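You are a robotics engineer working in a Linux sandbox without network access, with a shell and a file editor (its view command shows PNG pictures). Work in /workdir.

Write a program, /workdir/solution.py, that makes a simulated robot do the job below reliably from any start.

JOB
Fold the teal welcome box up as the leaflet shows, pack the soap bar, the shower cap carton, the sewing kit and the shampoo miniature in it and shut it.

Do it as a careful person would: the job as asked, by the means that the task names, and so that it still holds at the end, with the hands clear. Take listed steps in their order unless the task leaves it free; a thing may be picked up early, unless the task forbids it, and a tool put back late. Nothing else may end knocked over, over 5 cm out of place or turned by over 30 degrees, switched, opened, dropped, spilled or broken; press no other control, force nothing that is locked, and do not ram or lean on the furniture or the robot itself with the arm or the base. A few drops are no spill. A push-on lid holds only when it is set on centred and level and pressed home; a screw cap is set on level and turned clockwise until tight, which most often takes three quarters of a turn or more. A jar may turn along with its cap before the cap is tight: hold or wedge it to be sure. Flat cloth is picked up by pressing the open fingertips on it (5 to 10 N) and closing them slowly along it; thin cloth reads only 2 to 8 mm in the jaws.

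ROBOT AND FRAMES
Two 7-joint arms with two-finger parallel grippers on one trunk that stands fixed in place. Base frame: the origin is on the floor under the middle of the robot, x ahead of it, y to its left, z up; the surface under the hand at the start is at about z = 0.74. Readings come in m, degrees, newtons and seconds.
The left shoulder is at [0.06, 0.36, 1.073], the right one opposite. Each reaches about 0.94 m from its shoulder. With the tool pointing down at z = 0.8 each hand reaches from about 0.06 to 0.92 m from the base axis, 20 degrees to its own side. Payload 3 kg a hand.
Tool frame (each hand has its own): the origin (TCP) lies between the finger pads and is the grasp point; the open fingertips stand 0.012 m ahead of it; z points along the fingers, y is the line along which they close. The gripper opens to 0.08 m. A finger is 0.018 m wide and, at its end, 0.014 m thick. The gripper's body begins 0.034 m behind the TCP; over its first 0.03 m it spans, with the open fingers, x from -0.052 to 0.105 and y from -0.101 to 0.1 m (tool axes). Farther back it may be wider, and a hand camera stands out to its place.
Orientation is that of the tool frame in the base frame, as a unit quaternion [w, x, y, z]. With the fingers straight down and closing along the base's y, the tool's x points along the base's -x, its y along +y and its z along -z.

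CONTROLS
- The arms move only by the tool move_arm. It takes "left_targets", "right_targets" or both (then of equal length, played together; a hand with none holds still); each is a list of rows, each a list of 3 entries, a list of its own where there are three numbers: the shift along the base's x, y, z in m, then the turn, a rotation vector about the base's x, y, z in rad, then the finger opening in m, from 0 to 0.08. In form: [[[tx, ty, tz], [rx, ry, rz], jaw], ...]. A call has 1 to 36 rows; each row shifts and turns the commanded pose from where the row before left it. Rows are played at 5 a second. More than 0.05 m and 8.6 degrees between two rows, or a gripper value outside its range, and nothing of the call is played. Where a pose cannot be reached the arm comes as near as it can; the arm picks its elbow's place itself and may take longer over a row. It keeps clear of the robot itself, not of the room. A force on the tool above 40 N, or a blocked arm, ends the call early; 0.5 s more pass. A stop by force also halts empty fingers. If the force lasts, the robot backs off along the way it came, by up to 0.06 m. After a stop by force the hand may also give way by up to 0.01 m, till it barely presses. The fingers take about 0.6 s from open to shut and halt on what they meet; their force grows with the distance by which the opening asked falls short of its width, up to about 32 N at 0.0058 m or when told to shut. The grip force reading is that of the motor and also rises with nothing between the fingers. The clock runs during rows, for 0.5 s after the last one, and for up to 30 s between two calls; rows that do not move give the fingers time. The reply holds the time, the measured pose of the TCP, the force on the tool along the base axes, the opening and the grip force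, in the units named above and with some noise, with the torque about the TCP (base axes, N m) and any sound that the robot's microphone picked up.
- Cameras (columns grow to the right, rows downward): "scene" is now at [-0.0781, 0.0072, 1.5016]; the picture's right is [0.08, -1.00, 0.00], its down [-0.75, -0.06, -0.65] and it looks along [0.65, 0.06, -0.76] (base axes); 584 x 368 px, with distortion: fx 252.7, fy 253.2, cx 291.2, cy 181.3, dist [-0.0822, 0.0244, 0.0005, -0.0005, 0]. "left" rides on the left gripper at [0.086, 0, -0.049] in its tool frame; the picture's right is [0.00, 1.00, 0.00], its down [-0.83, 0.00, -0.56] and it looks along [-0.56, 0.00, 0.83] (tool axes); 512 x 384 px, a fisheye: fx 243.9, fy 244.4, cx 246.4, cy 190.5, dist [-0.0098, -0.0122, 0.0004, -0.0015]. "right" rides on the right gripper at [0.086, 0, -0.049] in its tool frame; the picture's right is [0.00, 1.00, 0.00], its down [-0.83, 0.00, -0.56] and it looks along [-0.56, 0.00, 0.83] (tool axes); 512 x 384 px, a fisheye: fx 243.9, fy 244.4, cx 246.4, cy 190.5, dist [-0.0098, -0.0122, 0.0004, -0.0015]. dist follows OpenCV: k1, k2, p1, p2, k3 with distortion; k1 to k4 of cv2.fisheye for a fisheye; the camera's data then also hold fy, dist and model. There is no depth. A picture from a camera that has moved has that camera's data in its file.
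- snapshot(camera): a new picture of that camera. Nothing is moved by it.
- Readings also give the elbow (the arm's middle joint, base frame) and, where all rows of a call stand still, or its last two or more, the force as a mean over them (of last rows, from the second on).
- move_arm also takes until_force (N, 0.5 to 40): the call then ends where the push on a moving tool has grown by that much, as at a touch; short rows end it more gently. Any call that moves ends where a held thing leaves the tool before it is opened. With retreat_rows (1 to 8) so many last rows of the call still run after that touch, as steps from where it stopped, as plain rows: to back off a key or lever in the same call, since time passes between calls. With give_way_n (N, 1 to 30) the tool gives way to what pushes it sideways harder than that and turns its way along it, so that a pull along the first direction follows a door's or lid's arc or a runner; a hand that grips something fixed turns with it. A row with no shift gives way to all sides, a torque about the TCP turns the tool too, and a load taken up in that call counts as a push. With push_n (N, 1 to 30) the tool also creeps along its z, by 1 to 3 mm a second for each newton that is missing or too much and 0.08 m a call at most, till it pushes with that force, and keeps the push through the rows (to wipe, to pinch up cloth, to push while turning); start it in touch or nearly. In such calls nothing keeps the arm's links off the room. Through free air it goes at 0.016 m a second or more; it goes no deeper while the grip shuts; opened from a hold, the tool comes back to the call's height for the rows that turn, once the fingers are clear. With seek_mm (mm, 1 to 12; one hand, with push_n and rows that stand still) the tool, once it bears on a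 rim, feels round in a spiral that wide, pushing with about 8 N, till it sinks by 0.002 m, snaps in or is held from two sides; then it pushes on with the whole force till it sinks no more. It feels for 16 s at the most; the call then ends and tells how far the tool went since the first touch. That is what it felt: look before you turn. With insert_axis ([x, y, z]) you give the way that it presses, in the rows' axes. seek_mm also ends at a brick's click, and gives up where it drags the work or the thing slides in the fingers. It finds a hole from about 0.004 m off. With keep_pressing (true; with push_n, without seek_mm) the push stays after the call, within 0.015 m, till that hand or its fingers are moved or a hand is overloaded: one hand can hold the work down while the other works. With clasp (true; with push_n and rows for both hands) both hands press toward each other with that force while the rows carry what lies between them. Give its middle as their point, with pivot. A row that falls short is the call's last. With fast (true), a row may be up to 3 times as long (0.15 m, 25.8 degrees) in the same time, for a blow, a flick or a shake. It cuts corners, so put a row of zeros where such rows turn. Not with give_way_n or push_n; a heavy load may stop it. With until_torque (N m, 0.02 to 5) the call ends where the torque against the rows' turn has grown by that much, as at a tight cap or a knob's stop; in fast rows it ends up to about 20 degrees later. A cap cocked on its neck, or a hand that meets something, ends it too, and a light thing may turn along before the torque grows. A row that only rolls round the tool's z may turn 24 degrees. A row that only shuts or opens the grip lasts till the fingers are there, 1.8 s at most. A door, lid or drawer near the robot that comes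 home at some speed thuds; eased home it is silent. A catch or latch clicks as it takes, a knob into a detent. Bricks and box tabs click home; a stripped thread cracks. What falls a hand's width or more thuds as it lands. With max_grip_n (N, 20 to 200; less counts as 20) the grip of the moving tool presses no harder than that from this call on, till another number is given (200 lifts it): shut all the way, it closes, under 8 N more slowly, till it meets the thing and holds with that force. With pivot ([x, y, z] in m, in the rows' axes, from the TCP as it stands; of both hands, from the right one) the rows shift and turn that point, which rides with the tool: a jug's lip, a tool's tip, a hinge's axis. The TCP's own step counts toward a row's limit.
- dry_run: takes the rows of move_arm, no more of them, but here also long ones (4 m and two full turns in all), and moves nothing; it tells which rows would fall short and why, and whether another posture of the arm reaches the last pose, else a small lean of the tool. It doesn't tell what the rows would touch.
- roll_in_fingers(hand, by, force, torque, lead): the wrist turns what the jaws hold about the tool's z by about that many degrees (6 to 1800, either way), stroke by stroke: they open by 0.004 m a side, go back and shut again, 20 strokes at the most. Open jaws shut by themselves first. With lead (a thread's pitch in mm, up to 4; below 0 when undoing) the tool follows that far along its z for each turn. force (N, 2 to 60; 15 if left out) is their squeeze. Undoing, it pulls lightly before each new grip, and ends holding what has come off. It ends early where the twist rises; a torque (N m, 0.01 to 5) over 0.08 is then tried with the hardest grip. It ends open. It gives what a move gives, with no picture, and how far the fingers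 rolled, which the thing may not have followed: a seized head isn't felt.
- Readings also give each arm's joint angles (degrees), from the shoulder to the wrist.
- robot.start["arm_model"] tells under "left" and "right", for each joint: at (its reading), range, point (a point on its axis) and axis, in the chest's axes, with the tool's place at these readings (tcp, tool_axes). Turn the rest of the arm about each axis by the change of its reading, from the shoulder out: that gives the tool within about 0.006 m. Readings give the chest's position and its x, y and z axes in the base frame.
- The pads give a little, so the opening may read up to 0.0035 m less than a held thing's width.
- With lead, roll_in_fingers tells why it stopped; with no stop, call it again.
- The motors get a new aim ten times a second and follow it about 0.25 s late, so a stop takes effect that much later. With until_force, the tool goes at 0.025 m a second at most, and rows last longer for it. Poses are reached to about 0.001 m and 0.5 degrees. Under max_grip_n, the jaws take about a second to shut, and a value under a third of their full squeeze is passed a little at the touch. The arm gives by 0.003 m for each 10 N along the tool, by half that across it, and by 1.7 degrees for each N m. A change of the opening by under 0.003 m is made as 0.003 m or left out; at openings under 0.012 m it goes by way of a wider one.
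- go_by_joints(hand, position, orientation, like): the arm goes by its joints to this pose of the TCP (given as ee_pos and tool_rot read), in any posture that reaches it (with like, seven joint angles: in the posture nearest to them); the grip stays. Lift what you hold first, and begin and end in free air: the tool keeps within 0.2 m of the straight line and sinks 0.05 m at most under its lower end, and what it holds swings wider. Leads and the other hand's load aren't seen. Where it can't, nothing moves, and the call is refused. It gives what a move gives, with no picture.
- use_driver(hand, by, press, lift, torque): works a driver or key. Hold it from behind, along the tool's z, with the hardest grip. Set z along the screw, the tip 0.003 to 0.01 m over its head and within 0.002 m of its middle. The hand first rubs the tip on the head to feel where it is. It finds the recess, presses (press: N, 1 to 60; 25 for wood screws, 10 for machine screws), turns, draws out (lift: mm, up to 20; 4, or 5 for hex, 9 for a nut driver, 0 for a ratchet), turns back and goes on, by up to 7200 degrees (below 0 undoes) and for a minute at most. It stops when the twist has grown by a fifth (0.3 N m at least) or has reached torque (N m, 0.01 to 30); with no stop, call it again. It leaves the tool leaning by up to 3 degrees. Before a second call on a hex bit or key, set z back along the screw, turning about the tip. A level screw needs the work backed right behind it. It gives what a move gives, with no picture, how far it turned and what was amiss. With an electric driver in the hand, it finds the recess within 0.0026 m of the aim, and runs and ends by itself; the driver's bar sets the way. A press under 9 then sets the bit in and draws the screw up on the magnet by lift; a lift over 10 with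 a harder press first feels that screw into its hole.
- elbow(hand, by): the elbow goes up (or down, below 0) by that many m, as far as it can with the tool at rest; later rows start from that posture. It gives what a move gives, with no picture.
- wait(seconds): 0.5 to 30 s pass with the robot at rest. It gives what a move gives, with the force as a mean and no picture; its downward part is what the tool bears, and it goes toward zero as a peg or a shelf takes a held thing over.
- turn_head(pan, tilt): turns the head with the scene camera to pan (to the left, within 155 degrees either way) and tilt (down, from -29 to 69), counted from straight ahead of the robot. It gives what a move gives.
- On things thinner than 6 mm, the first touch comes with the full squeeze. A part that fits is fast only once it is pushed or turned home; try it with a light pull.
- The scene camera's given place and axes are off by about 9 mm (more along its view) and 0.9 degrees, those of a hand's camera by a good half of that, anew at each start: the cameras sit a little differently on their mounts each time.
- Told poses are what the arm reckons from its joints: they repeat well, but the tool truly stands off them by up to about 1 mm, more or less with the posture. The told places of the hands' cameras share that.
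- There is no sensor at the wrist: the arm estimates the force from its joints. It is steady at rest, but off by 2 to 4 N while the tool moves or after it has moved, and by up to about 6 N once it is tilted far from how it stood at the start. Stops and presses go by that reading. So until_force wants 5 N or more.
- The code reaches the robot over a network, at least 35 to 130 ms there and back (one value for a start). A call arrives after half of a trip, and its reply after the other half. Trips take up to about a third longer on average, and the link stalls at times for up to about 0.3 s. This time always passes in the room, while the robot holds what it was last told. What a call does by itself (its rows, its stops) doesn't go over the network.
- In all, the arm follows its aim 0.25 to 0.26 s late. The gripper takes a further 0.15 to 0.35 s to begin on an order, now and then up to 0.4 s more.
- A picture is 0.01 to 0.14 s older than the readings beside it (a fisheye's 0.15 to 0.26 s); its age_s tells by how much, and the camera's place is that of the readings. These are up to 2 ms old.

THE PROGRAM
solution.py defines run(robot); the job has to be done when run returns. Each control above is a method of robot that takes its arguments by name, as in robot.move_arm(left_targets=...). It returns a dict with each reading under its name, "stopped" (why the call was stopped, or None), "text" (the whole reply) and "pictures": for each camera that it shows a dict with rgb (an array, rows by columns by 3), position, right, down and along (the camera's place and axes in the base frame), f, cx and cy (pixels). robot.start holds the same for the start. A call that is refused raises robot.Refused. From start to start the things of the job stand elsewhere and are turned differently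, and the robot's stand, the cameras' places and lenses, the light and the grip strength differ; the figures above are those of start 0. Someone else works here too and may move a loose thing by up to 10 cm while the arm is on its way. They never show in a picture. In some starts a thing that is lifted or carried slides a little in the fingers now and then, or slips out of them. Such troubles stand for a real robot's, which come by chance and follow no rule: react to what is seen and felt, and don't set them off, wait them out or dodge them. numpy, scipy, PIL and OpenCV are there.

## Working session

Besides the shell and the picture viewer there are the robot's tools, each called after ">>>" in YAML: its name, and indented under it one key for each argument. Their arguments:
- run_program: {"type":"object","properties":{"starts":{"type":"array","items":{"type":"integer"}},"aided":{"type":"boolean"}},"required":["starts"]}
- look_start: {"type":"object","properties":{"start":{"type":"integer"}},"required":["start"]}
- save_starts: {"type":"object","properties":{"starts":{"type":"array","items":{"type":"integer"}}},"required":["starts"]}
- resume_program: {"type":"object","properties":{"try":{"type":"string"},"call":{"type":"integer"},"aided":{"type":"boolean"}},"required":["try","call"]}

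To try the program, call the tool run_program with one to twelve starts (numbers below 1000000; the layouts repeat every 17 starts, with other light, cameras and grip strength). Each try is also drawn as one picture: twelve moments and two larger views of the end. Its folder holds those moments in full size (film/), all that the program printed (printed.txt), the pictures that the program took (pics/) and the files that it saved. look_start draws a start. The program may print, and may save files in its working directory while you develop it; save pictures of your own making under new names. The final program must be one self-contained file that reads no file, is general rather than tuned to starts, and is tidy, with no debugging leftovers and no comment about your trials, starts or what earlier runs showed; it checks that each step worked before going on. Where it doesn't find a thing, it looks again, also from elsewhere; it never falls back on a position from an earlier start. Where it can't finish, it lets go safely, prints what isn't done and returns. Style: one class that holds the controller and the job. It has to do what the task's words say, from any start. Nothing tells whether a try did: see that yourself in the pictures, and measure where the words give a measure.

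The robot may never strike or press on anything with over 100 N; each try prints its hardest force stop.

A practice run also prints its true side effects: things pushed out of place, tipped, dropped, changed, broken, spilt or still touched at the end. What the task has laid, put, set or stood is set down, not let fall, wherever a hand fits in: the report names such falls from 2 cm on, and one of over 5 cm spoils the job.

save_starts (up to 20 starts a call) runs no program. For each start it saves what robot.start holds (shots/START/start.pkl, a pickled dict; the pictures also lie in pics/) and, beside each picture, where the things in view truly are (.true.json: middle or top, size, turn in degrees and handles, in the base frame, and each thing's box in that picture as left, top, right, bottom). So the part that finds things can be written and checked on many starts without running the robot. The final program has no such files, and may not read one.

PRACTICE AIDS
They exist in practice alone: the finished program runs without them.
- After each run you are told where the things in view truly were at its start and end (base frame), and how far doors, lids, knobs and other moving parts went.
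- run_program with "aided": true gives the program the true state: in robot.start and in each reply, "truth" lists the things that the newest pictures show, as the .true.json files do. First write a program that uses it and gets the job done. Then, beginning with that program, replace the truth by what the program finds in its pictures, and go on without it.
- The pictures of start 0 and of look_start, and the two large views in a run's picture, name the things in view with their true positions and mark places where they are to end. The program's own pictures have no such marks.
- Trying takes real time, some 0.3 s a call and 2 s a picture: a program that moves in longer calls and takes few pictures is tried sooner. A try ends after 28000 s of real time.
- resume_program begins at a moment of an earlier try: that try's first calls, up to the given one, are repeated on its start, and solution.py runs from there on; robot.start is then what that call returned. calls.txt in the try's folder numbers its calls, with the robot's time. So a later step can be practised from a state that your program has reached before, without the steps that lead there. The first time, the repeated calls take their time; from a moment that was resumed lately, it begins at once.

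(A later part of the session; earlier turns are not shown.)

>>> run_program:
  starts: [97,99,100,101,107,109,110,111,112,113,115,116]
  aided: true

```text
start 97: the program ran to its end; ended at 1579 s after 905 calls; force stops 1, the hardest at 40 N; side effects: none; picture: runs/086_start97/film.png
truly, at the start (base frame, m): teal welcome box middle [0.598, -0.271, 0.742], turned -42.0 degrees; soap bar middle [0.651, 0.206, 0.752], turned -94.0 degrees; teal welcome box inside top [0.599, -0.27, 0.743], turned -42.0 degrees; shower cap carton middle [0.639, 0.112, 0.752], turned -103.0 degrees; sewing kit middle [0.568, 0.216, 0.752], turned -101.0 degrees; shampoo miniature middle [0.555, 0.125, 0.752], turned -92.0 degrees; teal welcome box left front ear middle [0.456, -0.252, 0.742], turned to -0.0 degrees (shut 90.0, open 0.0); teal welcome box left side middle [0.511, -0.192, 0.742], turned to 0.0 degrees (shut 90.0, open 0.0); teal welcome box front wall middle [0.544, -0.33, 0.742], turned to -0.0 degrees (shut 90.0, open 0.0); teal welcome box wall top middle [0.528, -0.348, 0.742], turned to 0.0 degrees (shut 90.0, open 0.0); teal welcome box inner wall middle [0.512, -0.365, 0.742], turned to 0.0 degrees (shut 90.0, open 0.0); amenity tray middle [0.603, 0.165, 0.745], turned -98.0 degrees; teal welcome box left back ear middle [0.565, -0.134, 0.741], turned to 0.0 degrees (shut 90.0, open 0.0); teal welcome box back wall middle [0.651, -0.212, 0.741], turned to 0.0 degrees (shut 90.0, open 0.0); teal welcome box right front ear middle [0.629, -0.41, 0.742], turned to -0.0 degrees (shut 90.0, open 0.0); teal welcome box right side middle [0.684, -0.35, 0.742], turned to 0.0 degrees (shut 90.0, open 0.0)
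truly, at the end (base frame, m): teal welcome box middle [0.536, -0.173, 0.741], turned -160.0 degrees; teal welcome box inside top [0.537, -0.174, 0.743], turned -160.0 degrees; teal welcome box back wall middle [0.557, -0.229, 0.762], turned to 86.9 degrees (shut 90.0, open 0.0); teal welcome box right side middle [0.446, -0.206, 0.762], turned to 90.4 degrees (shut 90.0, open 0.0); teal welcome box lid middle [0.539, -0.179, 0.782], turned to 93.1 degrees (shut 90.0, open 0.0); teal welcome box wall top middle [0.517, -0.12, 0.783], turned to 89.5 degrees (shut 90.0, open 0.0); teal welcome box lid flap middle [0.52, -0.127, 0.766], turned to 84.6 degrees (shut 90.0, open 0.0); amenity tray middle [0.603, 0.165, 0.745], turned -98.0 degrees; teal welcome box inner wall middle [0.518, -0.123, 0.762], turned to 91.1 degrees (shut 90.0, open 0.0)
truly, parts that move: teal welcome box left front ear turns from 90 (shut) to 0 (open) degrees: -0 at the start, -63.9 to 148 on the way, 89.5 at the end; teal welcome box left side turns from 90 (shut) to 0 (open) degrees: 0 at the start, 0 to 155.9 on the way, 90.6 at the end; teal welcome box front wall turns from 90 (shut) to 0 (open) degrees: -0 at the start, -0 to 90.9 on the way, 89.4 at the end; teal welcome box wall top turns from 90 (shut) to 0 (open) degrees: 0 at the start, -0.2 to 98.8 on the way, 89.5 at the end; teal welcome box inner wall turns from 90 (shut) to 0 (open) degrees: 0 at the start, -1.2 to 106.4 on the way, 91.1 at the end; teal welcome box left back ear turns from 90 (shut) to 0 (open) degrees: 0 at the start, -63.9 to 145.4 on the way, 89.3 at the end; teal welcome box back wall turns from 90 (shut) to 0 (open) degrees: 0 at the start, 0 to 90.6 on the way, 86.9 at the end; teal welcome box right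 front ear turns from 90 (shut) to 0 (open) degrees: -0 at the start, -64.3 to 145.2 on the way, 89.5 at the end

start 99: the program ran to its end; ended at 1729 s after 1029 calls; force stops 1, the hardest at 40 N; side effects: none; picture: runs/086_start99/film.png
truly, at the start (base frame, m): teal welcome box middle [0.523, -0.306, 0.741], turned -146.0 degrees; soap bar middle [0.597, 0.156, 0.752], turned -26.0 degrees; teal welcome box inside top [0.524, -0.307, 0.743], turned -146.0 degrees; shower cap carton middle [0.678, 0.109, 0.752], turned -35.0 degrees; sewing kit middle [0.555, 0.082, 0.752], turned -33.0 degrees; shampoo miniature middle [0.635, 0.036, 0.752], turned -24.0 degrees; teal welcome box left back ear middle [0.664, -0.305, 0.741], turned to 0.0 degrees (shut 90.0, open 0.0); teal welcome box back wall middle [0.568, -0.372, 0.741], turned to -0.0 degrees (shut 90.0, open 0.0); amenity tray middle [0.616, 0.096, 0.745], turned -30.0 degrees; teal welcome box left side middle [0.62, -0.24, 0.741], turned to 0.0 degrees (shut 90.0, open 0.0); teal welcome box left lid wing middle [0.7, -0.375, 0.741], turned to 0.0 degrees (shut 90.0, open 0.0); teal welcome box lid middle [0.61, -0.433, 0.741], turned to -0.0 degrees (shut 90.0, open 0.0); teal welcome box lid flap middle [0.65, -0.491, 0.741], turned to -0.0 degrees (shut 90.0, open 0.0); teal welcome box front wall middle [0.478, -0.24, 0.741], turned to -0.0 degrees (shut 90.0, open 0.0); teal welcome box left front ear middle [0.574, -0.173, 0.741], turned to -0.0 degrees (shut 90.0, open 0.0); teal welcome box right back ear middle [0.471, -0.437, 0.741], turned to 0.0 degrees (shut 90.0, open 0.0)
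truly, at the end (base frame, m): teal welcome box middle [0.541, -0.192, 0.741], turned -160.0 degrees; teal welcome box inside top [0.542, -0.193, 0.743], turned -160.0 degrees; teal welcome box back wall middle [0.561, -0.248, 0.762], turned to 86.9 degrees (shut 90.0, open 0.0); teal welcome box right side middle [0.45, -0.224, 0.762], turned to 90.5 degrees (shut 90.0, open 0.0); teal welcome box lid middle [0.544, -0.198, 0.782], turned to 93.1 degrees (shut 90.0, open 0.0); teal welcome box wall top middle [0.522, -0.139, 0.783], turned to 89.7 degrees (shut 90.0, open 0.0); teal welcome box lid flap middle [0.525, -0.146, 0.766], turned to 84.5 degrees (shut 90.0, open 0.0); teal welcome box inner wall middle [0.523, -0.142, 0.762], turned to 90.9 degrees (shut 90.0, open 0.0); teal welcome box front wall middle [0.521, -0.136, 0.762], turned to 89.3 degrees (shut 90.0, open 0.0); teal welcome box left lid wing middle [0.628, -0.166, 0.768], turned to 96.2 degrees (shut 90.0, open 0.0)
truly, parts that move: teal welcome box left back ear turns from 90 (shut) to 0 (open) degrees: 0 at the start, -57.8 to 141.8 on the way, 89.3 at the end; teal welcome box back wall turns from 90 (shut) to 0 (open) degrees: -0 at the start, -0.4 to 90.6 on the way, 86.9 at the end; teal welcome box left side turns from 90 (shut) to 0 (open) degrees: 0 at the start, 0 to 154.1 on the way, 90.1 at the end; teal welcome box left lid wing turns from 90 (shut) to 0 (open) degrees: 0 at the start, 0 to 163.5 on the way, 96.2 at the end; teal welcome box lid turns from 90 (shut) to 0 (open) degrees: -0 at the start, -0.1 to 93.2 on the way, 93.1 at the end; teal welcome box lid flap turns from 90 (shut) to 0 (open) degrees: -0 at the start, -0 to 98.7 on the way, 84.5 at the end; teal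 welcome box front wall turns from 90 (shut) to 0 (open) degrees: -0 at the start, -0.2 to 91 on the way, 89.3 at the end; teal welcome box left front ear turns from 90 (shut) to 0 (open) degrees: -0 at the start, -57.8 to 148.9 on the way, 89.5 at the end

start 100: the program ran to its end; ended at 1674 s after 970 calls; force stops 4, the hardest at 40 N; side effects: none; picture: runs/086_start100/film.png
truly, at the start (base frame, m): teal welcome box middle [0.485, -0.091, 0.741], turned -88.0 degrees; soap bar middle [0.447, 0.3, 0.752], turned -27.0 degrees; teal welcome box inside top [0.486, -0.091, 0.743], turned -88.0 degrees; shower cap carton middle [0.528, 0.252, 0.752], turned -36.0 degrees; sewing kit middle [0.404, 0.228, 0.752], turned -34.0 degrees; shampoo miniature middle [0.482, 0.18, 0.752], turned -25.0 degrees; teal welcome box back wall middle [0.565, -0.089, 0.741], turned to -0.0 degrees (shut 90.0, open 0.0); teal welcome box left back ear middle [0.56, 0.028, 0.741], turned to 0.0 degrees (shut 90.0, open 0.0); teal welcome box lid middle [0.639, -0.087, 0.741], turned to -0.0 degrees (shut 90.0, open 0.0); teal welcome box left lid wing middle [0.638, 0.02, 0.741], turned to 0.0 degrees (shut 90.0, open 0.0); teal welcome box left side middle [0.481, 0.026, 0.741], turned to 0.0 degrees (shut 90.0, open 0.0); teal welcome box lid flap middle [0.709, -0.084, 0.741], turned to -0.0 degrees (shut 90.0, open 0.0); amenity tray middle [0.465, 0.24, 0.745], turned -31.0 degrees; teal welcome box right lid wing middle [0.645, -0.193, 0.741], turned to 0.0 degrees (shut 90.0, open 0.0); teal welcome box right back ear middle [0.567, -0.206, 0.741], turned to 0.0 degrees (shut 90.0, open 0.0); teal welcome box front wall middle [0.405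, -0.094, 0.741], turned to -0.0 degrees (shut 90.0, open 0.0)
truly, at the end (base frame, m): teal welcome box middle [0.531, -0.177, 0.741], turned -161.0 degrees; teal welcome box inside top [0.531, -0.179, 0.743], turned -161.0 degrees; amenity tray middle [0.465, 0.244, 0.745], turned -30.0 degrees; teal welcome box back wall middle [0.551, -0.234, 0.762], turned to 86.9 degrees (shut 90.0, open 0.0); teal welcome box right lid wing middle [0.447, -0.212, 0.768], turned to 95.0 degrees (shut 90.0, open 0.0); teal welcome box right side middle [0.44, -0.209, 0.762], turned to 90.2 degrees (shut 90.0, open 0.0); teal welcome box lid middle [0.533, -0.184, 0.782], turned to 93.1 degrees (shut 90.0, open 0.0); plant bay light switch middle [0.86, -0.605, 1.084], turned to 18.0 degrees (shut 0.0, open 18.0); teal welcome box wall top middle [0.512, -0.125, 0.783], turned to 88.3 degrees (shut 90.0, open 0.0); teal welcome box lid flap middle [0.515, -0.132, 0.766], turned to 84.6 degrees (shut 90.0, open 0.0); teal welcome box inner wall middle [0.514, -0.128, 0.763], turned to 92.3 degrees (shut 90.0, open 0.0); teal welcome box left lid wing middle [0.618, -0.152, 0.768], turned to 96.0 degrees (shut 90.0, open 0.0); teal welcome box front wall middle [0.511, -0.121, 0.762], turned to 89.4 degrees (shut 90.0, open 0.0)
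truly, parts that move: teal welcome box back wall turns from 90 (shut) to 0 (open) degrees: -0 at the start, -0.3 to 90.6 on the way, 86.9 at the end; teal welcome box left back ear turns from 90 (shut) to 0 (open) degrees: 0 at the start, -46.9 to 143.6 on the way, 89.3 at the end; teal welcome box lid turns from 90 (shut) to 0 (open) degrees: -0 at the start, -0 to 93.2 on the way, 93.1 at the end; teal welcome box left lid wing turns from 90 (shut) to 0 (open) degrees: 0 at the start, 0 to 162.9 on the way, 96 at the end; teal welcome box left side turns from 90 (shut) to 0 (open) degrees: 0 at the start, 0 to 151 on the way, 90.2 at the end; teal welcome box lid flap turns from 90 (shut) to 0 (open) degrees: -0 at the start, -0 to 96.3 on the way, 84.6 at the end; teal welcome box right lid wing turns from 90 (shut) to 0 (open) degrees: 0 at the start, 0 to 161.2 on the way, 95 at the end; teal welcome box right back ear turns from 90 (shut) to 0 (open) degrees: 0 at the start, -60.9 to 143.2 on the way, 89.3 at the end

start 101: the program ran to its end; ended at 1710 s after 988 calls; force stops 0; side effects: none; picture: runs/086_start101/film.png
truly, at the start (base frame, m): teal welcome box middle [0.417, -0.292, 0.741], turned -151.0 degrees; soap bar middle [0.509, 0.055, 0.752], turned 101.0 degrees; teal welcome box inside top [0.418, -0.294, 0.743], turned -151.0 degrees; shower cap carton middle [0.496, 0.148, 0.752], turned 92.0 degrees; sewing kit middle [0.592, 0.066, 0.752], turned 94.0 degrees; shampoo miniature middle [0.581, 0.157, 0.752], turned 103.0 degrees; teal welcome box left side middle [0.519, -0.235, 0.741], turned to 0.0 degrees (shut 90.0, open 0.0); teal welcome box left front ear middle [0.48, -0.164, 0.741], turned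 to -0.0 degrees (shut 90.0, open 0.0); teal welcome box front wall middle [0.378, -0.222, 0.741], turned to -0.0 degrees (shut 90.0, open 0.0); teal welcome box left back ear middle [0.558, -0.304, 0.741], turned to 0.0 degrees (shut 90.0, open 0.0); teal welcome box back wall middle [0.456, -0.362, 0.741], turned to -0.0 degrees (shut 90.0, open 0.0); teal welcome box wall top middle [0.367, -0.202, 0.741], turned to 0.0 degrees (shut 90.0, open 0.0); teal welcome box inner wall middle [0.355, -0.181, 0.741], turned to 0.0 degrees (shut 90.0, open 0.0); teal welcome box left lid wing middle [0.587, -0.377, 0.741], turned to 0.0 degrees (shut 90.0, open 0.0); teal welcome box lid middle [0.492, -0.427, 0.741], turned to -0.0 degrees (shut 90.0, open 0.0); teal welcome box right side middle [0.315, -0.349, 0.741], turned to 0.0 degrees (shut 90.0, open 0.0)
truly, at the end (base frame, m): teal welcome box middle [0.498, -0.162, 0.741], turned -160.0 degrees; teal welcome box inside top [0.498, -0.164, 0.743], turned -160.0 degrees; teal welcome box back wall middle [0.518, -0.219, 0.762], turned to 86.9 degrees (shut 90.0, open 0.0); teal welcome box right side middle [0.407, -0.195, 0.762], turned to 90.2 degrees (shut 90.0, open 0.0); teal welcome box lid middle [0.5, -0.169, 0.782], turned to 93.1 degrees (shut 90.0, open 0.0); teal welcome box wall top middle [0.479, -0.11, 0.783], turned to 88.7 degrees (shut 90.0, open 0.0); plant bay light switch middle [0.81, -0.755, 1.084], turned to 18.0 degrees (shut 0.0, open 18.0); teal welcome box lid flap middle [0.481, -0.117, 0.766], turned to 84.6 degrees (shut 90.0, open 0.0)
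truly, parts that move: teal welcome box left side turns from 90 (shut) to 0 (open) degrees: 0 at the start, 0 to 153.8 on the way, 89.5 at the end; teal welcome box left front ear turns from 90 (shut) to 0 (open) degrees: -0 at the start, -56.9 to 146.1 on the way, 89.5 at the end; teal welcome box front wall turns from 90 (shut) to 0 (open) degrees: -0 at the start, -0 to 90.7 on the way, 89.3 at the end; teal welcome box left back ear turns from 90 (shut) to 0 (open) degrees: 0 at the start, -56.8 to 140.3 on the way, 89.3 at the end; teal welcome box back wall turns from 90 (shut) to 0 (open) degrees: -0 at the start, -0.2 to 90.6 on the way, 86.9 at the end; teal welcome box wall top turns from 90 (shut) to 0 (open) degrees: 0 at the start, -0.2 to 98.5 on the way, 88.7 at the end; teal welcome box inner wall turns from 90 (shut) to 0 (open) degrees: 0 at the start, -1.2 to 108.8 on the way, 91.9 at the end; teal welcome box left lid wing turns from 90 (shut) to 0 (open) degrees: 0 at the start, 0 to 162.5 on the way, 95.9 at the end

start 107: the program ran to its end; ended at 1852 s after 1060 calls; force stops 1, the hardest at 40 N; side effects: none; picture: runs/086_start107/film.png
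truly, at the start (base frame, m): teal welcome box middle [0.605, -0.351, 0.741], turned -9.0 degrees; soap bar middle [0.594, 0.169, 0.752], turned -49.0 degrees; teal welcome box inside top [0.605, -0.35, 0.743], turned -9.0 degrees; shower cap carton middle [0.651, 0.094, 0.752], turned -58.0 degrees; sewing kit middle [0.527, 0.118, 0.752], turned -56.0 degrees; shampoo miniature middle [0.582, 0.044, 0.752], turned -47.0 degrees; amenity tray middle [0.589, 0.106, 0.745], turned -53.0 degrees; teal welcome box back wall middle [0.618, -0.272, 0.741], turned to -0.0 degrees (shut 90.0, open 0.0); teal welcome box front wall middle [0.592, -0.43, 0.741], turned to -0.0 degrees (shut 90.0, open 0.0); teal welcome box right side middle [0.721, -0.37, 0.741], turned to 0.0 degrees (shut 90.0, open 0.0); teal welcome box wall top middle [0.588, -0.453, 0.741], turned to 0.0 degrees (shut 90.0, open 0.0); teal welcome box left side middle [0.489, -0.332, 0.741], turned to 0.0 degrees (shut 90.0, open 0.0); teal welcome box right back ear middle [0.733, -0.292, 0.741], turned to 0.0 degrees (shut 90.0, open 0.0); teal welcome box left back ear middle [0.503, -0.254, 0.741], turned to 0.0 degrees (shut 90.0, open 0.0); teal welcome box inner wall middle [0.584, -0.477, 0.741], turned to 0.0 degrees (shut 90.0, open 0.0); teal welcome box lid middle [0.63, -0.199, 0.741], turned to -0.0 degrees (shut 90.0, open 0.0)
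truly, at the end (base frame, m): teal welcome box middle [0.537, -0.197, 0.741], turned -160.0 degrees; teal welcome box inside top [0.538, -0.199, 0.743], turned -160.0 degrees; teal welcome box back wall middle [0.558, -0.254, 0.762], turned to 86.9 degrees (shut 90.0, open 0.0); teal welcome box right side middle [0.447, -0.23, 0.762], turned to 90.5 degrees (shut 90.0, open 0.0); teal welcome box lid middle [0.54, -0.204, 0.782], turned to 93.1 degrees (shut 90.0, open 0.0); teal welcome box wall top middle [0.518, -0.144, 0.783], turned to 88.1 degrees (shut 90.0, open 0.0); teal welcome box lid flap middle [0.521, -0.152, 0.766], turned to 84.6 degrees (shut 90.0, open 0.0); teal welcome box inner wall middle [0.519, -0.147, 0.763], turned to 92.6 degrees (shut 90.0, open 0.0); teal welcome box front wall middle [0.517, -0.141, 0.762], turned to 89.3 degrees (shut 90.0, open 0.0); teal welcome box left lid wing middle [0.624, -0.17, 0.768], turned to 94.1 degrees (shut 90.0, open 0.0); teal welcome box left side middle [0.628, -0.164, 0.762], turned to 89.7 degrees (shut 90.0, open 0.0)
truly, parts that move: teal welcome box back wall turns from 90 (shut) to 0 (open) degrees: -0 at the start, -0.4 to 90.6 on the way, 86.9 at the end; teal welcome box front wall turns from 90 (shut) to 0 (open) degrees: -0 at the start, -0.1 to 90.7 on the way, 89.3 at the end; teal welcome box right side turns from 90 (shut) to 0 (open) degrees: 0 at the start, 0 to 154.7 on the way, 90.5 at the end; teal welcome box wall top turns from 90 (shut) to 0 (open) degrees: 0 at the start, -0.2 to 98.3 on the way, 88.1 at the end; teal welcome box left side turns from 90 (shut) to 0 (open) degrees: 0 at the start, 0 to 153.7 on the way, 89.7 at the end; teal welcome box right back ear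 turns from 90 (shut) to 0 (open) degrees: 0 at the start, -59.8 to 145.3 on the way, 89.3 at the end; teal welcome box left back ear turns from 90 (shut) to 0 (open) degrees: 0 at the start, -56.5 to 141.7 on the way, 89.3 at the end; teal welcome box inner wall turns from 90 (shut) to 0 (open) degrees: 0 at the start, 0 to 109 on the way, 92.6 at the end

start 109: the program ran to its end; ended at 1644 s after 958 calls; force stops 1, the hardest at 40 N; side effects: none; picture: runs/086_start109/film.png
truly, at the start (base frame, m): teal welcome box middle [0.565, -0.285, 0.741], turned -159.0 degrees; soap bar middle [0.578, 0.156, 0.752], turned -54.0 degrees; teal welcome box inside top [0.565, -0.287, 0.743], turned -159.0 degrees; shower cap carton middle [0.628, 0.076, 0.752], turned -63.0 degrees; sewing kit middle [0.507, 0.111, 0.752], turned -61.0 degrees; shampoo miniature middle [0.555, 0.032, 0.752], turned -52.0 degrees; teal welcome box right back ear middle [0.485, -0.401, 0.741], turned to 0.0 degrees (shut 90.0, open 0.0); teal welcome box back wall middle [0.594, -0.359, 0.741], turned to -0.0 degrees (shut 90.0, open 0.0); teal welcome box right side middle [0.456, -0.328, 0.741], turned to 0.0 degrees (shut 90.0, open 0.0); teal welcome box right lid wing middle [0.522, -0.47, 0.741], turned to 0.0 degrees (shut 90.0, open 0.0); amenity tray middle [0.566, 0.094, 0.745], turned -58.0 degrees; teal welcome box lid middle [0.621, -0.429, 0.741], turned to -0.0 degrees (shut 90.0, open 0.0); teal welcome box right front ear middle [0.426, -0.252, 0.741], turned to -0.0 degrees (shut 90.0, open 0.0); teal welcome box front wall middle [0.536, -0.211, 0.741], turned to -0.0 degrees (shut 90.0, open 0.0); teal welcome box lid flap middle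 [0.646, -0.494, 0.741], turned to -0.0 degrees (shut 90.0, open 0.0); teal welcome box wall top middle [0.527, -0.188, 0.741], turned to 0.0 degrees (shut 90.0, open 0.0)
truly, at the end (base frame, m): teal welcome box middle [0.535, -0.189, 0.741], turned -161.0 degrees; teal welcome box inside top [0.536, -0.19, 0.743], turned -161.0 degrees; teal welcome box right lid wing middle [0.451, -0.222, 0.768], turned to 96.5 degrees (shut 90.0, open 0.0); teal welcome box back wall middle [0.555, -0.246, 0.762], turned to 86.9 degrees (shut 90.0, open 0.0); teal welcome box right side middle [0.444, -0.22, 0.762], turned to 90.0 degrees (shut 90.0, open 0.0); teal welcome box lid middle [0.538, -0.195, 0.782], turned to 93.1 degrees (shut 90.0, open 0.0); teal welcome box wall top middle [0.517, -0.136, 0.783], turned to 88.4 degrees (shut 90.0, open 0.0); teal welcome box lid flap middle [0.52, -0.143, 0.766], turned to 84.6 degrees (shut 90.0, open 0.0); teal welcome box inner wall middle [0.518, -0.139, 0.763], turned to 92.3 degrees (shut 90.0, open 0.0); teal welcome box front wall middle [0.516, -0.132, 0.762], turned to 89.3 degrees (shut 90.0, open 0.0); teal welcome box left lid wing middle [0.622, -0.164, 0.768], turned to 95.9 degrees (shut 90.0, open 0.0)
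truly, parts that move: teal welcome box right back ear turns from 90 (shut) to 0 (open) degrees: 0 at the start, -63.3 to 142 on the way, 89.3 at the end; teal welcome box back wall turns from 90 (shut) to 0 (open) degrees: -0 at the start, -0.4 to 90.6 on the way, 86.9 at the end; teal welcome box right side turns from 90 (shut) to 0 (open) degrees: 0 at the start, 0 to 155.7 on the way, 90 at the end; teal welcome box right lid wing turns from 90 (shut) to 0 (open) degrees: 0 at the start, 0 to 163.5 on the way, 96.5 at the end; teal welcome box lid turns from 90 (shut) to 0 (open) degrees: -0 at the start, -0.3 to 93.2 on the way, 93.1 at the end; teal welcome box right front ear turns from 90 (shut) to 0 (open) degrees: -0 at the start, -63.3 to 146.4 on the way, 89.5 at the end; teal welcome box front wall turns from 90 (shut) to 0 (open) degrees: -0 at the start, -0 to 91 on the way, 89.3 at the end; teal welcome box lid flap turns from 90 (shut) to 0 (open) degrees: -0 at the start, -0 to 99.2 on the way, 84.6 at the end

start 110: the program ran to its end; ended at 1765 s after 999 calls; force stops 0; side effects: none; picture: runs/086_start110/film.png
truly, at the start (base frame, m): teal welcome box middle [0.625, -0.157, 0.741], turned 165.0 degrees; soap bar middle [0.695, 0.19, 0.752], turned -141.0 degrees; teal welcome box inside top [0.624, -0.159, 0.743], turned 165.0 degrees; shower cap carton middle [0.618, 0.136, 0.752], turned -150.0 degrees; sewing kit middle [0.646, 0.258, 0.752], turned -148.0 degrees; shampoo miniature middle [0.57, 0.206, 0.752], turned -139.0 degrees; amenity tray middle [0.632, 0.198, 0.745], turned -145.0 degrees; teal welcome box left side middle [0.738, -0.187, 0.741], turned to 0.0 degrees (shut 90.0, open 0.0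); teal welcome box back wall middle [0.604, -0.234, 0.741], turned to -0.0 degrees (shut 90.0, open 0.0); teal welcome box left back ear middle [0.717, -0.264, 0.741], turned to 0.0 degrees (shut 90.0, open 0.0); teal welcome box front wall middle [0.645, -0.08, 0.741], turned to -0.0 degrees (shut 90.0, open 0.0); teal welcome box left front ear middle [0.758, -0.108, 0.741], turned to -0.0 degrees (shut 90.0, open 0.0); teal welcome box wall top middle [0.651, -0.057, 0.741], turned to 0.0 degrees (shut 90.0, open 0.0); teal welcome box lid middle [0.585, -0.307, 0.741], turned to -0.0 degrees (shut 90.0, open 0.0); teal welcome box left lid wing middle [0.688, -0.336, 0.741], turned to 0.0 degrees (shut 90.0, open 0.0); teal welcome box inner wall middle [0.657, -0.034, 0.741], turned to 0.0 degrees (shut 90.0, open 0.0)
truly, at the end (base frame, m): teal welcome box inside top [0.54, -0.189, 0.743], turned -159.0 degrees; teal welcome box back wall middle [0.561, -0.244, 0.762], turned to 86.9 degrees (shut 90.0, open 0.0); teal welcome box right side middle [0.449, -0.222, 0.762], turned to 90.5 degrees (shut 90.0, open 0.0); teal welcome box lid middle [0.542, -0.194, 0.782], turned to 93.1 degrees (shut 90.0, open 0.0); teal welcome box wall top middle [0.52, -0.135, 0.783], turned to 88.3 degrees (shut 90.0, open 0.0); teal welcome box lid flap middle [0.523, -0.143, 0.766], turned to 84.5 degrees (shut 90.0, open 0.0); amenity tray middle [0.632, 0.198, 0.745], turned -145.0 degrees; teal welcome box inner wall middle [0.521, -0.138, 0.763], turned to 92.3 degrees (shut 90.0, open 0.0); teal welcome box front wall middle [0.519, -0.132, 0.762], turned to 89.4 degrees (shut 90.0, open 0.0); teal welcome box left lid wing middle [0.628, -0.16, 0.768], turned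 to 88.5 degrees (shut 90.0, open 0.0)
truly, parts that move: teal welcome box left side turns from 90 (shut) to 0 (open) degrees: 0 at the start, 0 to 152.5 on the way, 90.4 at the end; teal welcome box back wall turns from 90 (shut) to 0 (open) degrees: -0 at the start, -0.4 to 90.6 on the way, 86.9 at the end; teal welcome box left back ear turns from 90 (shut) to 0 (open) degrees: 0 at the start, -52.3 to 145.1 on the way, 89.3 at the end; teal welcome box front wall turns from 90 (shut) to 0 (open) degrees: -0 at the start, -0 to 90.8 on the way, 89.4 at the end; teal welcome box left front ear turns from 90 (shut) to 0 (open) degrees: -0 at the start, -52.3 to 145.2 on the way, 89.5 at the end; teal welcome box wall top turns from 90 (shut) to 0 (open) degrees: 0 at the start, -0.2 to 98.7 on the way, 88.3 at the end; teal welcome box lid turns from 90 (shut) to 0 (open) degrees: -0 at the start, -0.1 to 93.2 on the way, 93.1 at the end; teal welcome box left lid wing turns from 90 (shut) to 0 (open) degrees: 0 at the start, 0 to 150.8 on the way, 88.5 at the end

start 111: the program ran to its end; ended at 1870 s after 1047 calls; force stops 0; side effects: none; picture: runs/086_start111/film.png
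truly, at the start (base frame, m): teal welcome box middle [0.556, -0.141, 0.741], turned -161.0 degrees; soap bar middle [0.689, 0.364, 0.752], turned -16.0 degrees; teal welcome box inside top [0.556, -0.143, 0.743], turned -161.0 degrees; shower cap carton middle [0.778, 0.334, 0.752], turned -25.0 degrees; sewing kit middle [0.662, 0.285, 0.752], turned -23.0 degrees; shampoo miniature middle [0.748, 0.254, 0.752], turned -14.0 degrees; teal welcome box front wall middle [0.53, -0.066, 0.741], turned to -0.0 degrees (shut 90.0, open 0.0); teal welcome box back wall middle [0.582, -0.217, 0.741], turned to -0.0 degrees (shut 90.0, open 0.0); teal welcome box left side middle [0.666, -0.103, 0.741], turned to 0.0 degrees (shut 90.0, open 0.0); teal welcome box wall top middle [0.522, -0.044, 0.741], turned to 0.0 degrees (shut 90.0, open 0.0); amenity tray middle [0.719, 0.309, 0.745], turned -20.0 degrees; teal welcome box left front ear middle [0.64, -0.026, 0.741], turned to -0.0 degrees (shut 90.0, open 0.0); teal welcome box inner wall middle [0.514, -0.021, 0.741], turned to 0.0 degrees (shut 90.0, open 0.0); teal welcome box left back ear middle [0.692, -0.178, 0.741], turned to 0.0 degrees (shut 90.0, open 0.0); teal welcome box right side middle [0.445, -0.18, 0.741], turned to 0.0 degrees (shut 90.0, open 0.0); teal welcome box right front ear middle [0.419, -0.103, 0.741], turned to -0.0 degrees (shut 90.0, open 0.0)
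truly, at the end (base frame, m): teal welcome box middle [0.541, -0.192, 0.741], turned -160.0 degrees; teal welcome box inside top [0.541, -0.193, 0.743], turned -160.0 degrees; teal welcome box right lid wing middle [0.457, -0.227, 0.768], turned to 95.6 degrees (shut 90.0, open 0.0); teal welcome box back wall middle [0.561, -0.248, 0.762], turned to 86.9 degrees (shut 90.0, open 0.0); teal welcome box right side middle [0.45, -0.225, 0.762], turned to 90.5 degrees (shut 90.0, open 0.0); teal welcome box lid middle [0.543, -0.199, 0.782], turned to 93.1 degrees (shut 90.0, open 0.0); amenity tray middle [0.719, 0.309, 0.745], turned -20.0 degrees; teal welcome box wall top middle [0.521, -0.139, 0.783], turned to 88.2 degrees (shut 90.0, open 0.0); teal welcome box lid flap middle [0.524, -0.147, 0.766], turned to 84.6 degrees (shut 90.0, open 0.0); teal welcome box inner wall middle [0.522, -0.142, 0.763], turned to 92.5 degrees (shut 90.0, open 0.0); teal welcome box front wall middle [0.52, -0.136, 0.762], turned to 89.4 degrees (shut 90.0, open 0.0); teal welcome box left lid wing middle [0.627, -0.165, 0.768], turned to 95.9 degrees (shut 90.0, open 0.0)
truly, parts that move: teal welcome box front wall turns from 90 (shut) to 0 (open) degrees: -0 at the start, -0 to 91.1 on the way, 89.4 at the end; teal welcome box back wall turns from 90 (shut) to 0 (open) degrees: -0 at the start, -0.1 to 90.6 on the way, 86.9 at the end; teal welcome box left side turns from 90 (shut) to 0 (open) degrees: 0 at the start, 0 to 152.1 on the way, 89.8 at the end; teal welcome box wall top turns from 90 (shut) to 0 (open) degrees: 0 at the start, -0.2 to 98.6 on the way, 88.2 at the end; teal welcome box left front ear turns from 90 (shut) to 0 (open) degrees: -0 at the start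, -50.9 to 148.6 on the way, 89.5 at the end; teal welcome box inner wall turns from 90 (shut) to 0 (open) degrees: 0 at the start, -1.1 to 109.1 on the way, 92.5 at the end; teal welcome box left back ear turns from 90 (shut) to 0 (open) degrees: 0 at the start, -50.8 to 142 on the way, 89.3 at the end; teal welcome box right side turns from 90 (shut) to 0 (open) degrees: 0 at the start, 0 to 156.4 on the way, 90.5 at the end

start 112: the program ran to its end; ended at 1688 s after 977 calls; force stops 3, the hardest at 40 N; side effects: none; picture: runs/086_start112/film.png
truly, at the start (base frame, m): teal welcome box middle [0.627, -0.144, 0.741], turned -86.0 degrees; soap bar middle [0.773, 0.148, 0.752], turned -116.0 degrees; teal welcome box inside top [0.628, -0.144, 0.743], turned -86.0 degrees; shower cap carton middle [0.727, 0.066, 0.752], turned -125.0 degrees; sewing kit middle [0.7, 0.189, 0.752], turned -123.0 degrees; shampoo miniature middle [0.654, 0.109, 0.752], turned -114.0 degrees; amenity tray middle [0.713, 0.128, 0.745], turned -120.0 degrees; teal welcome box back wall middle [0.706, -0.138, 0.741], turned to -0.0 degrees (shut 90.0, open 0.0); teal welcome box right back ear middle [0.714, -0.255, 0.741], turned to 0.0 degrees (shut 90.0, open 0.0); teal welcome box right side middle [0.636, -0.261, 0.741], turned to 0.0 degrees (shut 90.0, open 0.0); teal welcome box lid middle [0.781, -0.133, 0.741], turned to -0.0 degrees (shut 90.0, open 0.0); teal welcome box front wall middle [0.547, -0.15, 0.741], turned to -0.0 degrees (shut 90.0, open 0.0); teal welcome box right lid wing middle [0.791, -0.239, 0.741], turned to 0.0 degrees (shut 90.0, open 0.0); teal welcome box right front ear middle [0.554, -0.267, 0.741], turned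 to -0.0 degrees (shut 90.0, open 0.0); teal welcome box wall top middle [0.523, -0.152, 0.741], turned to 0.0 degrees (shut 90.0, open 0.0); teal welcome box left back ear middle [0.697, -0.022, 0.741], turned to 0.0 degrees (shut 90.0, open 0.0)
truly, at the end (base frame, m): teal welcome box middle [0.54, -0.189, 0.741], turned -160.0 degrees; teal welcome box inside top [0.541, -0.191, 0.743], turned -160.0 degrees; teal welcome box right lid wing middle [0.457, -0.225, 0.768], turned to 95.9 degrees (shut 90.0, open 0.0); teal welcome box back wall middle [0.561, -0.246, 0.762], turned to 86.9 degrees (shut 90.0, open 0.0); teal welcome box right side middle [0.45, -0.223, 0.762], turned to 90.5 degrees (shut 90.0, open 0.0); teal welcome box lid middle [0.543, -0.196, 0.782], turned to 93.1 degrees (shut 90.0, open 0.0); teal welcome box wall top middle [0.521, -0.137, 0.783], turned to 89.2 degrees (shut 90.0, open 0.0); teal welcome box lid flap middle [0.523, -0.144, 0.766], turned to 84.5 degrees (shut 90.0, open 0.0); teal welcome box inner wall middle [0.522, -0.14, 0.762], turned to 91.4 degrees (shut 90.0, open 0.0); teal welcome box front wall middle [0.52, -0.134, 0.762], turned to 89.4 degrees (shut 90.0, open 0.0); teal welcome box left lid wing middle [0.627, -0.162, 0.768], turned to 94.5 degrees (shut 90.0, open 0.0)
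truly, parts that move: teal welcome box back wall turns from 90 (shut) to 0 (open) degrees: -0 at the start, -0.1 to 90.6 on the way, 86.9 at the end; teal welcome box right back ear turns from 90 (shut) to 0 (open) degrees: 0 at the start, -62.8 to 143.7 on the way, 89.3 at the end; teal welcome box right side turns from 90 (shut) to 0 (open) degrees: 0 at the start, 0 to 155.6 on the way, 90.5 at the end; teal welcome box lid turns from 90 (shut) to 0 (open) degrees: -0 at the start, -0 to 93.2 on the way, 93.1 at the end; teal welcome box front wall turns from 90 (shut) to 0 (open) degrees: -0 at the start, -0.1 to 91 on the way, 89.4 at the end; teal welcome box right lid wing turns from 90 (shut) to 0 (open) degrees: 0 at the start, 0 to 162.9 on the way, 95.9 at the end; teal welcome box right front ear turns from 90 (shut) to 0 (open) degrees: -0 at the start, -62.8 to 146.9 on the way, 89.5 at the end; teal welcome box wall top turns from 90 (shut) to 0 (open) degrees: 0 at the start, -0.2 to 98.4 on the way, 89.2 at the end

start 113: the program ran to its end; ended at 1617 s after 935 calls; force stops 3, the hardest at 40 N; side effects: none; picture: runs/086_start113/film.png
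truly, at the start (base frame, m): teal welcome box middle [0.532, -0.109, 0.741], turned -110.0 degrees; soap bar middle [0.65, 0.173, 0.752], turned -166.0 degrees; teal welcome box inside top [0.534, -0.11, 0.743], turned -110.0 degrees; shower cap carton middle [0.557, 0.155, 0.752], turned -175.0 degrees; sewing kit middle [0.634, 0.255, 0.752], turned -173.0 degrees; shampoo miniature middle [0.543, 0.239, 0.752], turned -164.0 degrees; teal welcome box front wall middle [0.457, -0.082, 0.741], turned to -0.0 degrees (shut 90.0, open 0.0); teal welcome box right side middle [0.492, -0.22, 0.741], turned to 0.0 degrees (shut 90.0, open 0.0); teal welcome box back wall middle [0.607, -0.137, 0.741], turned to -0.0 degrees (shut 90.0, open 0.0); teal welcome box wall top middle [0.435, -0.074, 0.741], turned to 0.0 degrees (shut 90.0, open 0.0); teal welcome box right front ear middle [0.416, -0.192, 0.741], turned to -0.0 degrees (shut 90.0, open 0.0); teal welcome box right back ear middle [0.567, -0.246, 0.741], turned to 0.0 degrees (shut 90.0, open 0.0); teal welcome box inner wall middle [0.413, -0.066, 0.741], turned to 0.0 degrees (shut 90.0, open 0.0); teal welcome box left side middle [0.572, 0.001, 0.741], turned to 0.0 degrees (shut 90.0, open 0.0); amenity tray middle [0.596, 0.206, 0.745], turned -170.0 degrees; teal welcome box lid middle [0.677, -0.162, 0.741], turned to -0.0 degrees (shut 90.0, open 0.0)
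truly, at the end (base frame, m): teal welcome box middle [0.536, -0.188, 0.741], turned -160.0 degrees; teal welcome box inside top [0.537, -0.19, 0.743], turned -160.0 degrees; teal welcome box back wall middle [0.557, -0.245, 0.762], turned to 86.9 degrees (shut 90.0, open 0.0); teal welcome box right side middle [0.446, -0.222, 0.762], turned to 90.2 degrees (shut 90.0, open 0.0); teal welcome box lid middle [0.539, -0.195, 0.782], turned to 93.1 degrees (shut 90.0, open 0.0); amenity tray middle [0.596, 0.208, 0.745], turned -171.0 degrees; teal welcome box wall top middle [0.517, -0.136, 0.783], turned to 88.5 degrees (shut 90.0, open 0.0); teal welcome box lid flap middle [0.52, -0.143, 0.766], turned to 84.6 degrees (shut 90.0, open 0.0); teal welcome box inner wall middle [0.518, -0.139, 0.763], turned to 92.2 degrees (shut 90.0, open 0.0); teal welcome box front wall middle [0.516, -0.133, 0.762], turned to 89.4 degrees (shut 90.0, open 0.0); teal welcome box left lid wing middle [0.623, -0.161, 0.768], turned to 96.0 degrees (shut 90.0, open 0.0)
truly, parts that move: teal welcome box front wall turns from 90 (shut) to 0 (open) degrees: -0 at the start, -0 to 90.9 on the way, 89.4 at the end; teal welcome box right side turns from 90 (shut) to 0 (open) degrees: 0 at the start, 0 to 155.3 on the way, 90.2 at the end; teal welcome box back wall turns from 90 (shut) to 0 (open) degrees: -0 at the start, -0.2 to 90.6 on the way, 86.9 at the end; teal welcome box wall top turns from 90 (shut) to 0 (open) degrees: 0 at the start, -0.2 to 98.6 on the way, 88.5 at the end; teal welcome box right front ear turns from 90 (shut) to 0 (open) degrees: -0 at the start, -61.9 to 147.5 on the way, 89.5 at the end; teal welcome box right back ear turns from 90 (shut) to 0 (open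) degrees: 0 at the start, -61.9 to 142.4 on the way, 89.3 at the end; teal welcome box inner wall turns from 90 (shut) to 0 (open) degrees: 0 at the start, -1.5 to 109.8 on the way, 92.2 at the end; teal welcome box left side turns from 90 (shut) to 0 (open) degrees: 0 at the start, 0 to 154 on the way, 90.3 at the end

start 115: the program ran to its end; ended at 1697 s after 986 calls; force stops 1, the hardest at 40 N; side effects: none; picture: runs/086_start115/film.png
truly, at the start (base frame, m): teal welcome box middle [0.552, -0.327, 0.741], turned -31.0 degrees; soap bar middle [0.668, 0.08, 0.752], turned -127.0 degrees; teal welcome box inside top [0.553, -0.325, 0.743], turned -31.0 degrees; shower cap carton middle [0.608, 0.008, 0.752], turned -136.0 degrees; sewing kit middle [0.604, 0.134, 0.752], turned -134.0 degrees; shampoo miniature middle [0.544, 0.064, 0.752], turned -125.0 degrees; amenity tray middle [0.606, 0.071, 0.745], turned -131.0 degrees; teal welcome box back wall middle [0.593, -0.258, 0.741], turned to -0.0 degrees (shut 90.0, open 0.0); teal welcome box right side middle [0.653, -0.386, 0.741], turned to 0.0 degrees (shut 90.0, open 0.0); teal welcome box right back ear middle [0.693, -0.318, 0.741], turned to 0.0 degrees (shut 90.0, open 0.0); teal welcome box front wall middle [0.512, -0.395, 0.741], turned to -0.0 degrees (shut 90.0, open 0.0); teal welcome box lid middle [0.631, -0.194, 0.741], turned to -0.0 degrees (shut 90.0, open 0.0); teal welcome box wall top middle [0.5, -0.416, 0.741], turned to 0.0 degrees (shut 90.0, open 0.0); teal welcome box right front ear middle [0.612, -0.456, 0.741], turned to -0.0 degrees (shut 90.0, open 0.0); teal welcome box left side middle [0.452, -0.267, 0.741], turned to 0.0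 degrees (shut 90.0, open 0.0); teal welcome box left back ear middle [0.492, -0.199, 0.741], turned to 0.0 degrees (shut 90.0, open 0.0)
truly, at the end (base frame, m): teal welcome box middle [0.51, -0.187, 0.741], turned -160.0 degrees; teal welcome box inside top [0.511, -0.189, 0.743], turned -160.0 degrees; teal welcome box back wall middle [0.531, -0.244, 0.762], turned to 86.9 degrees (shut 90.0, open 0.0); teal welcome box right side middle [0.42, -0.221, 0.762], turned to 91.2 degrees (shut 90.0, open 0.0); teal welcome box lid middle [0.512, -0.194, 0.782], turned to 93.1 degrees (shut 90.0, open 0.0); teal welcome box wall top middle [0.491, -0.135, 0.783], turned to 88.3 degrees (shut 90.0, open 0.0); teal welcome box lid flap middle [0.493, -0.142, 0.766], turned to 84.6 degrees (shut 90.0, open 0.0); teal welcome box inner wall middle [0.492, -0.138, 0.763], turned to 92.3 degrees (shut 90.0, open 0.0); teal welcome box front wall middle [0.489, -0.132, 0.762], turned to 89.4 degrees (shut 90.0, open 0.0); teal welcome box left side middle [0.6, -0.154, 0.762], turned to 90.3 degrees (shut 90.0, open 0.0)
truly, parts that move: teal welcome box back wall turns from 90 (shut) to 0 (open) degrees: -0 at the start, -0.2 to 90.6 on the way, 86.9 at the end; teal welcome box right side turns from 90 (shut) to 0 (open) degrees: 0 at the start, 0 to 155.9 on the way, 91.2 at the end; teal welcome box right back ear turns from 90 (shut) to 0 (open) degrees: 0 at the start, -63.8 to 144.3 on the way, 89.4 at the end; teal welcome box front wall turns from 90 (shut) to 0 (open) degrees: -0 at the start, -0 to 91 on the way, 89.4 at the end; teal welcome box lid turns from 90 (shut) to 0 (open) degrees: -0 at the start, -0 to 93.1 on the way, 93.1 at the end; teal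 welcome box wall top turns from 90 (shut) to 0 (open) degrees: 0 at the start, -0.2 to 97.9 on the way, 88.3 at the end; teal welcome box right front ear turns from 90 (shut) to 0 (open) degrees: -0 at the start, -63.8 to 147.9 on the way, 89.5 at the end; teal welcome box left side turns from 90 (shut) to 0 (open) degrees: 0 at the start, 0 to 155.5 on the way, 90.3 at the end

start 116: the program ran to its end; ended at 1540 s after 916 calls; force stops 1, the hardest at 40 N; side effects: none; picture: runs/086_start116/film.png
truly, at the start (base frame, m): teal welcome box middle [0.523, -0.306, 0.741], turned -146.0 degrees; soap bar middle [0.597, 0.156, 0.752], turned -26.0 degrees; teal welcome box inside top [0.524, -0.307, 0.743], turned -146.0 degrees; shower cap carton middle [0.678, 0.109, 0.752], turned -35.0 degrees; sewing kit middle [0.555, 0.083, 0.752], turned -33.0 degrees; shampoo miniature middle [0.635, 0.036, 0.752], turned -24.0 degrees; teal welcome box left back ear middle [0.664, -0.305, 0.741], turned to 0.0 degrees (shut 90.0, open 0.0); teal welcome box left side middle [0.62, -0.24, 0.741], turned to 0.0 degrees (shut 90.0, open 0.0); teal welcome box back wall middle [0.568, -0.372, 0.741], turned to -0.0 degrees (shut 90.0, open 0.0); teal welcome box left lid wing middle [0.7, -0.375, 0.741], turned to 0.0 degrees (shut 90.0, open 0.0); teal welcome box left front ear middle [0.574, -0.173, 0.741], turned to -0.0 degrees (shut 90.0, open 0.0); teal welcome box lid middle [0.61, -0.433, 0.741], turned to -0.0 degrees (shut 90.0, open 0.0); teal welcome box front wall middle [0.478, -0.24, 0.741], turned to -0.0 degrees (shut 90.0, open 0.0); teal welcome box wall top middle [0.465, -0.22, 0.741], turned to 0.0 degrees (shut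 90.0, open 0.0); teal welcome box inner wall middle [0.452, -0.201, 0.741], turned to 0.0 degrees (shut 90.0, open 0.0); amenity tray middle [0.616, 0.096, 0.745], turned -30.0 degrees
truly, at the end (base frame, m): teal welcome box middle [0.534, -0.177, 0.741], turned -161.0 degrees; teal welcome box inside top [0.535, -0.179, 0.743], turned -161.0 degrees; teal welcome box back wall middle [0.554, -0.234, 0.762], turned to 86.9 degrees (shut 90.0, open 0.0); teal welcome box right side middle [0.443, -0.209, 0.762], turned to 90.3 degrees (shut 90.0, open 0.0); teal welcome box lid middle [0.536, -0.184, 0.782], turned to 93.1 degrees (shut 90.0, open 0.0); teal welcome box wall top middle [0.516, -0.124, 0.783], turned to 89.0 degrees (shut 90.0, open 0.0); teal welcome box lid flap middle [0.518, -0.132, 0.766], turned to 84.5 degrees (shut 90.0, open 0.0); teal welcome box inner wall middle [0.517, -0.127, 0.763], turned to 91.6 degrees (shut 90.0, open 0.0); teal welcome box front wall middle [0.515, -0.121, 0.762], turned to 89.3 degrees (shut 90.0, open 0.0)
truly, parts that move: teal welcome box left back ear turns from 90 (shut) to 0 (open) degrees: 0 at the start, -51 to 142.7 on the way, 89.3 at the end; teal welcome box left side turns from 90 (shut) to 0 (open) degrees: 0 at the start, 0 to 152.1 on the way, 90.1 at the end; teal welcome box back wall turns from 90 (shut) to 0 (open) degrees: -0 at the start, -0.4 to 90.6 on the way, 86.9 at the end; teal welcome box left lid wing turns from 90 (shut) to 0 (open) degrees: 0 at the start, 0 to 161.3 on the way, 95.1 at the end; teal welcome box left front ear turns from 90 (shut) to 0 (open) degrees: -0 at the start, -51 to 146.4 on the way, 89.5 at the end; teal welcome box lid turns from 90 (shut)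 to 0 (open) degrees: -0 at the start, -0.1 to 93.2 on the way, 93.1 at the end; teal welcome box front wall turns from 90 (shut) to 0 (open) degrees: -0 at the start, -0 to 91.2 on the way, 89.3 at the end; teal welcome box wall top turns from 90 (shut) to 0 (open) degrees: 0 at the start, -0.2 to 98.6 on the way, 89 at the end
```

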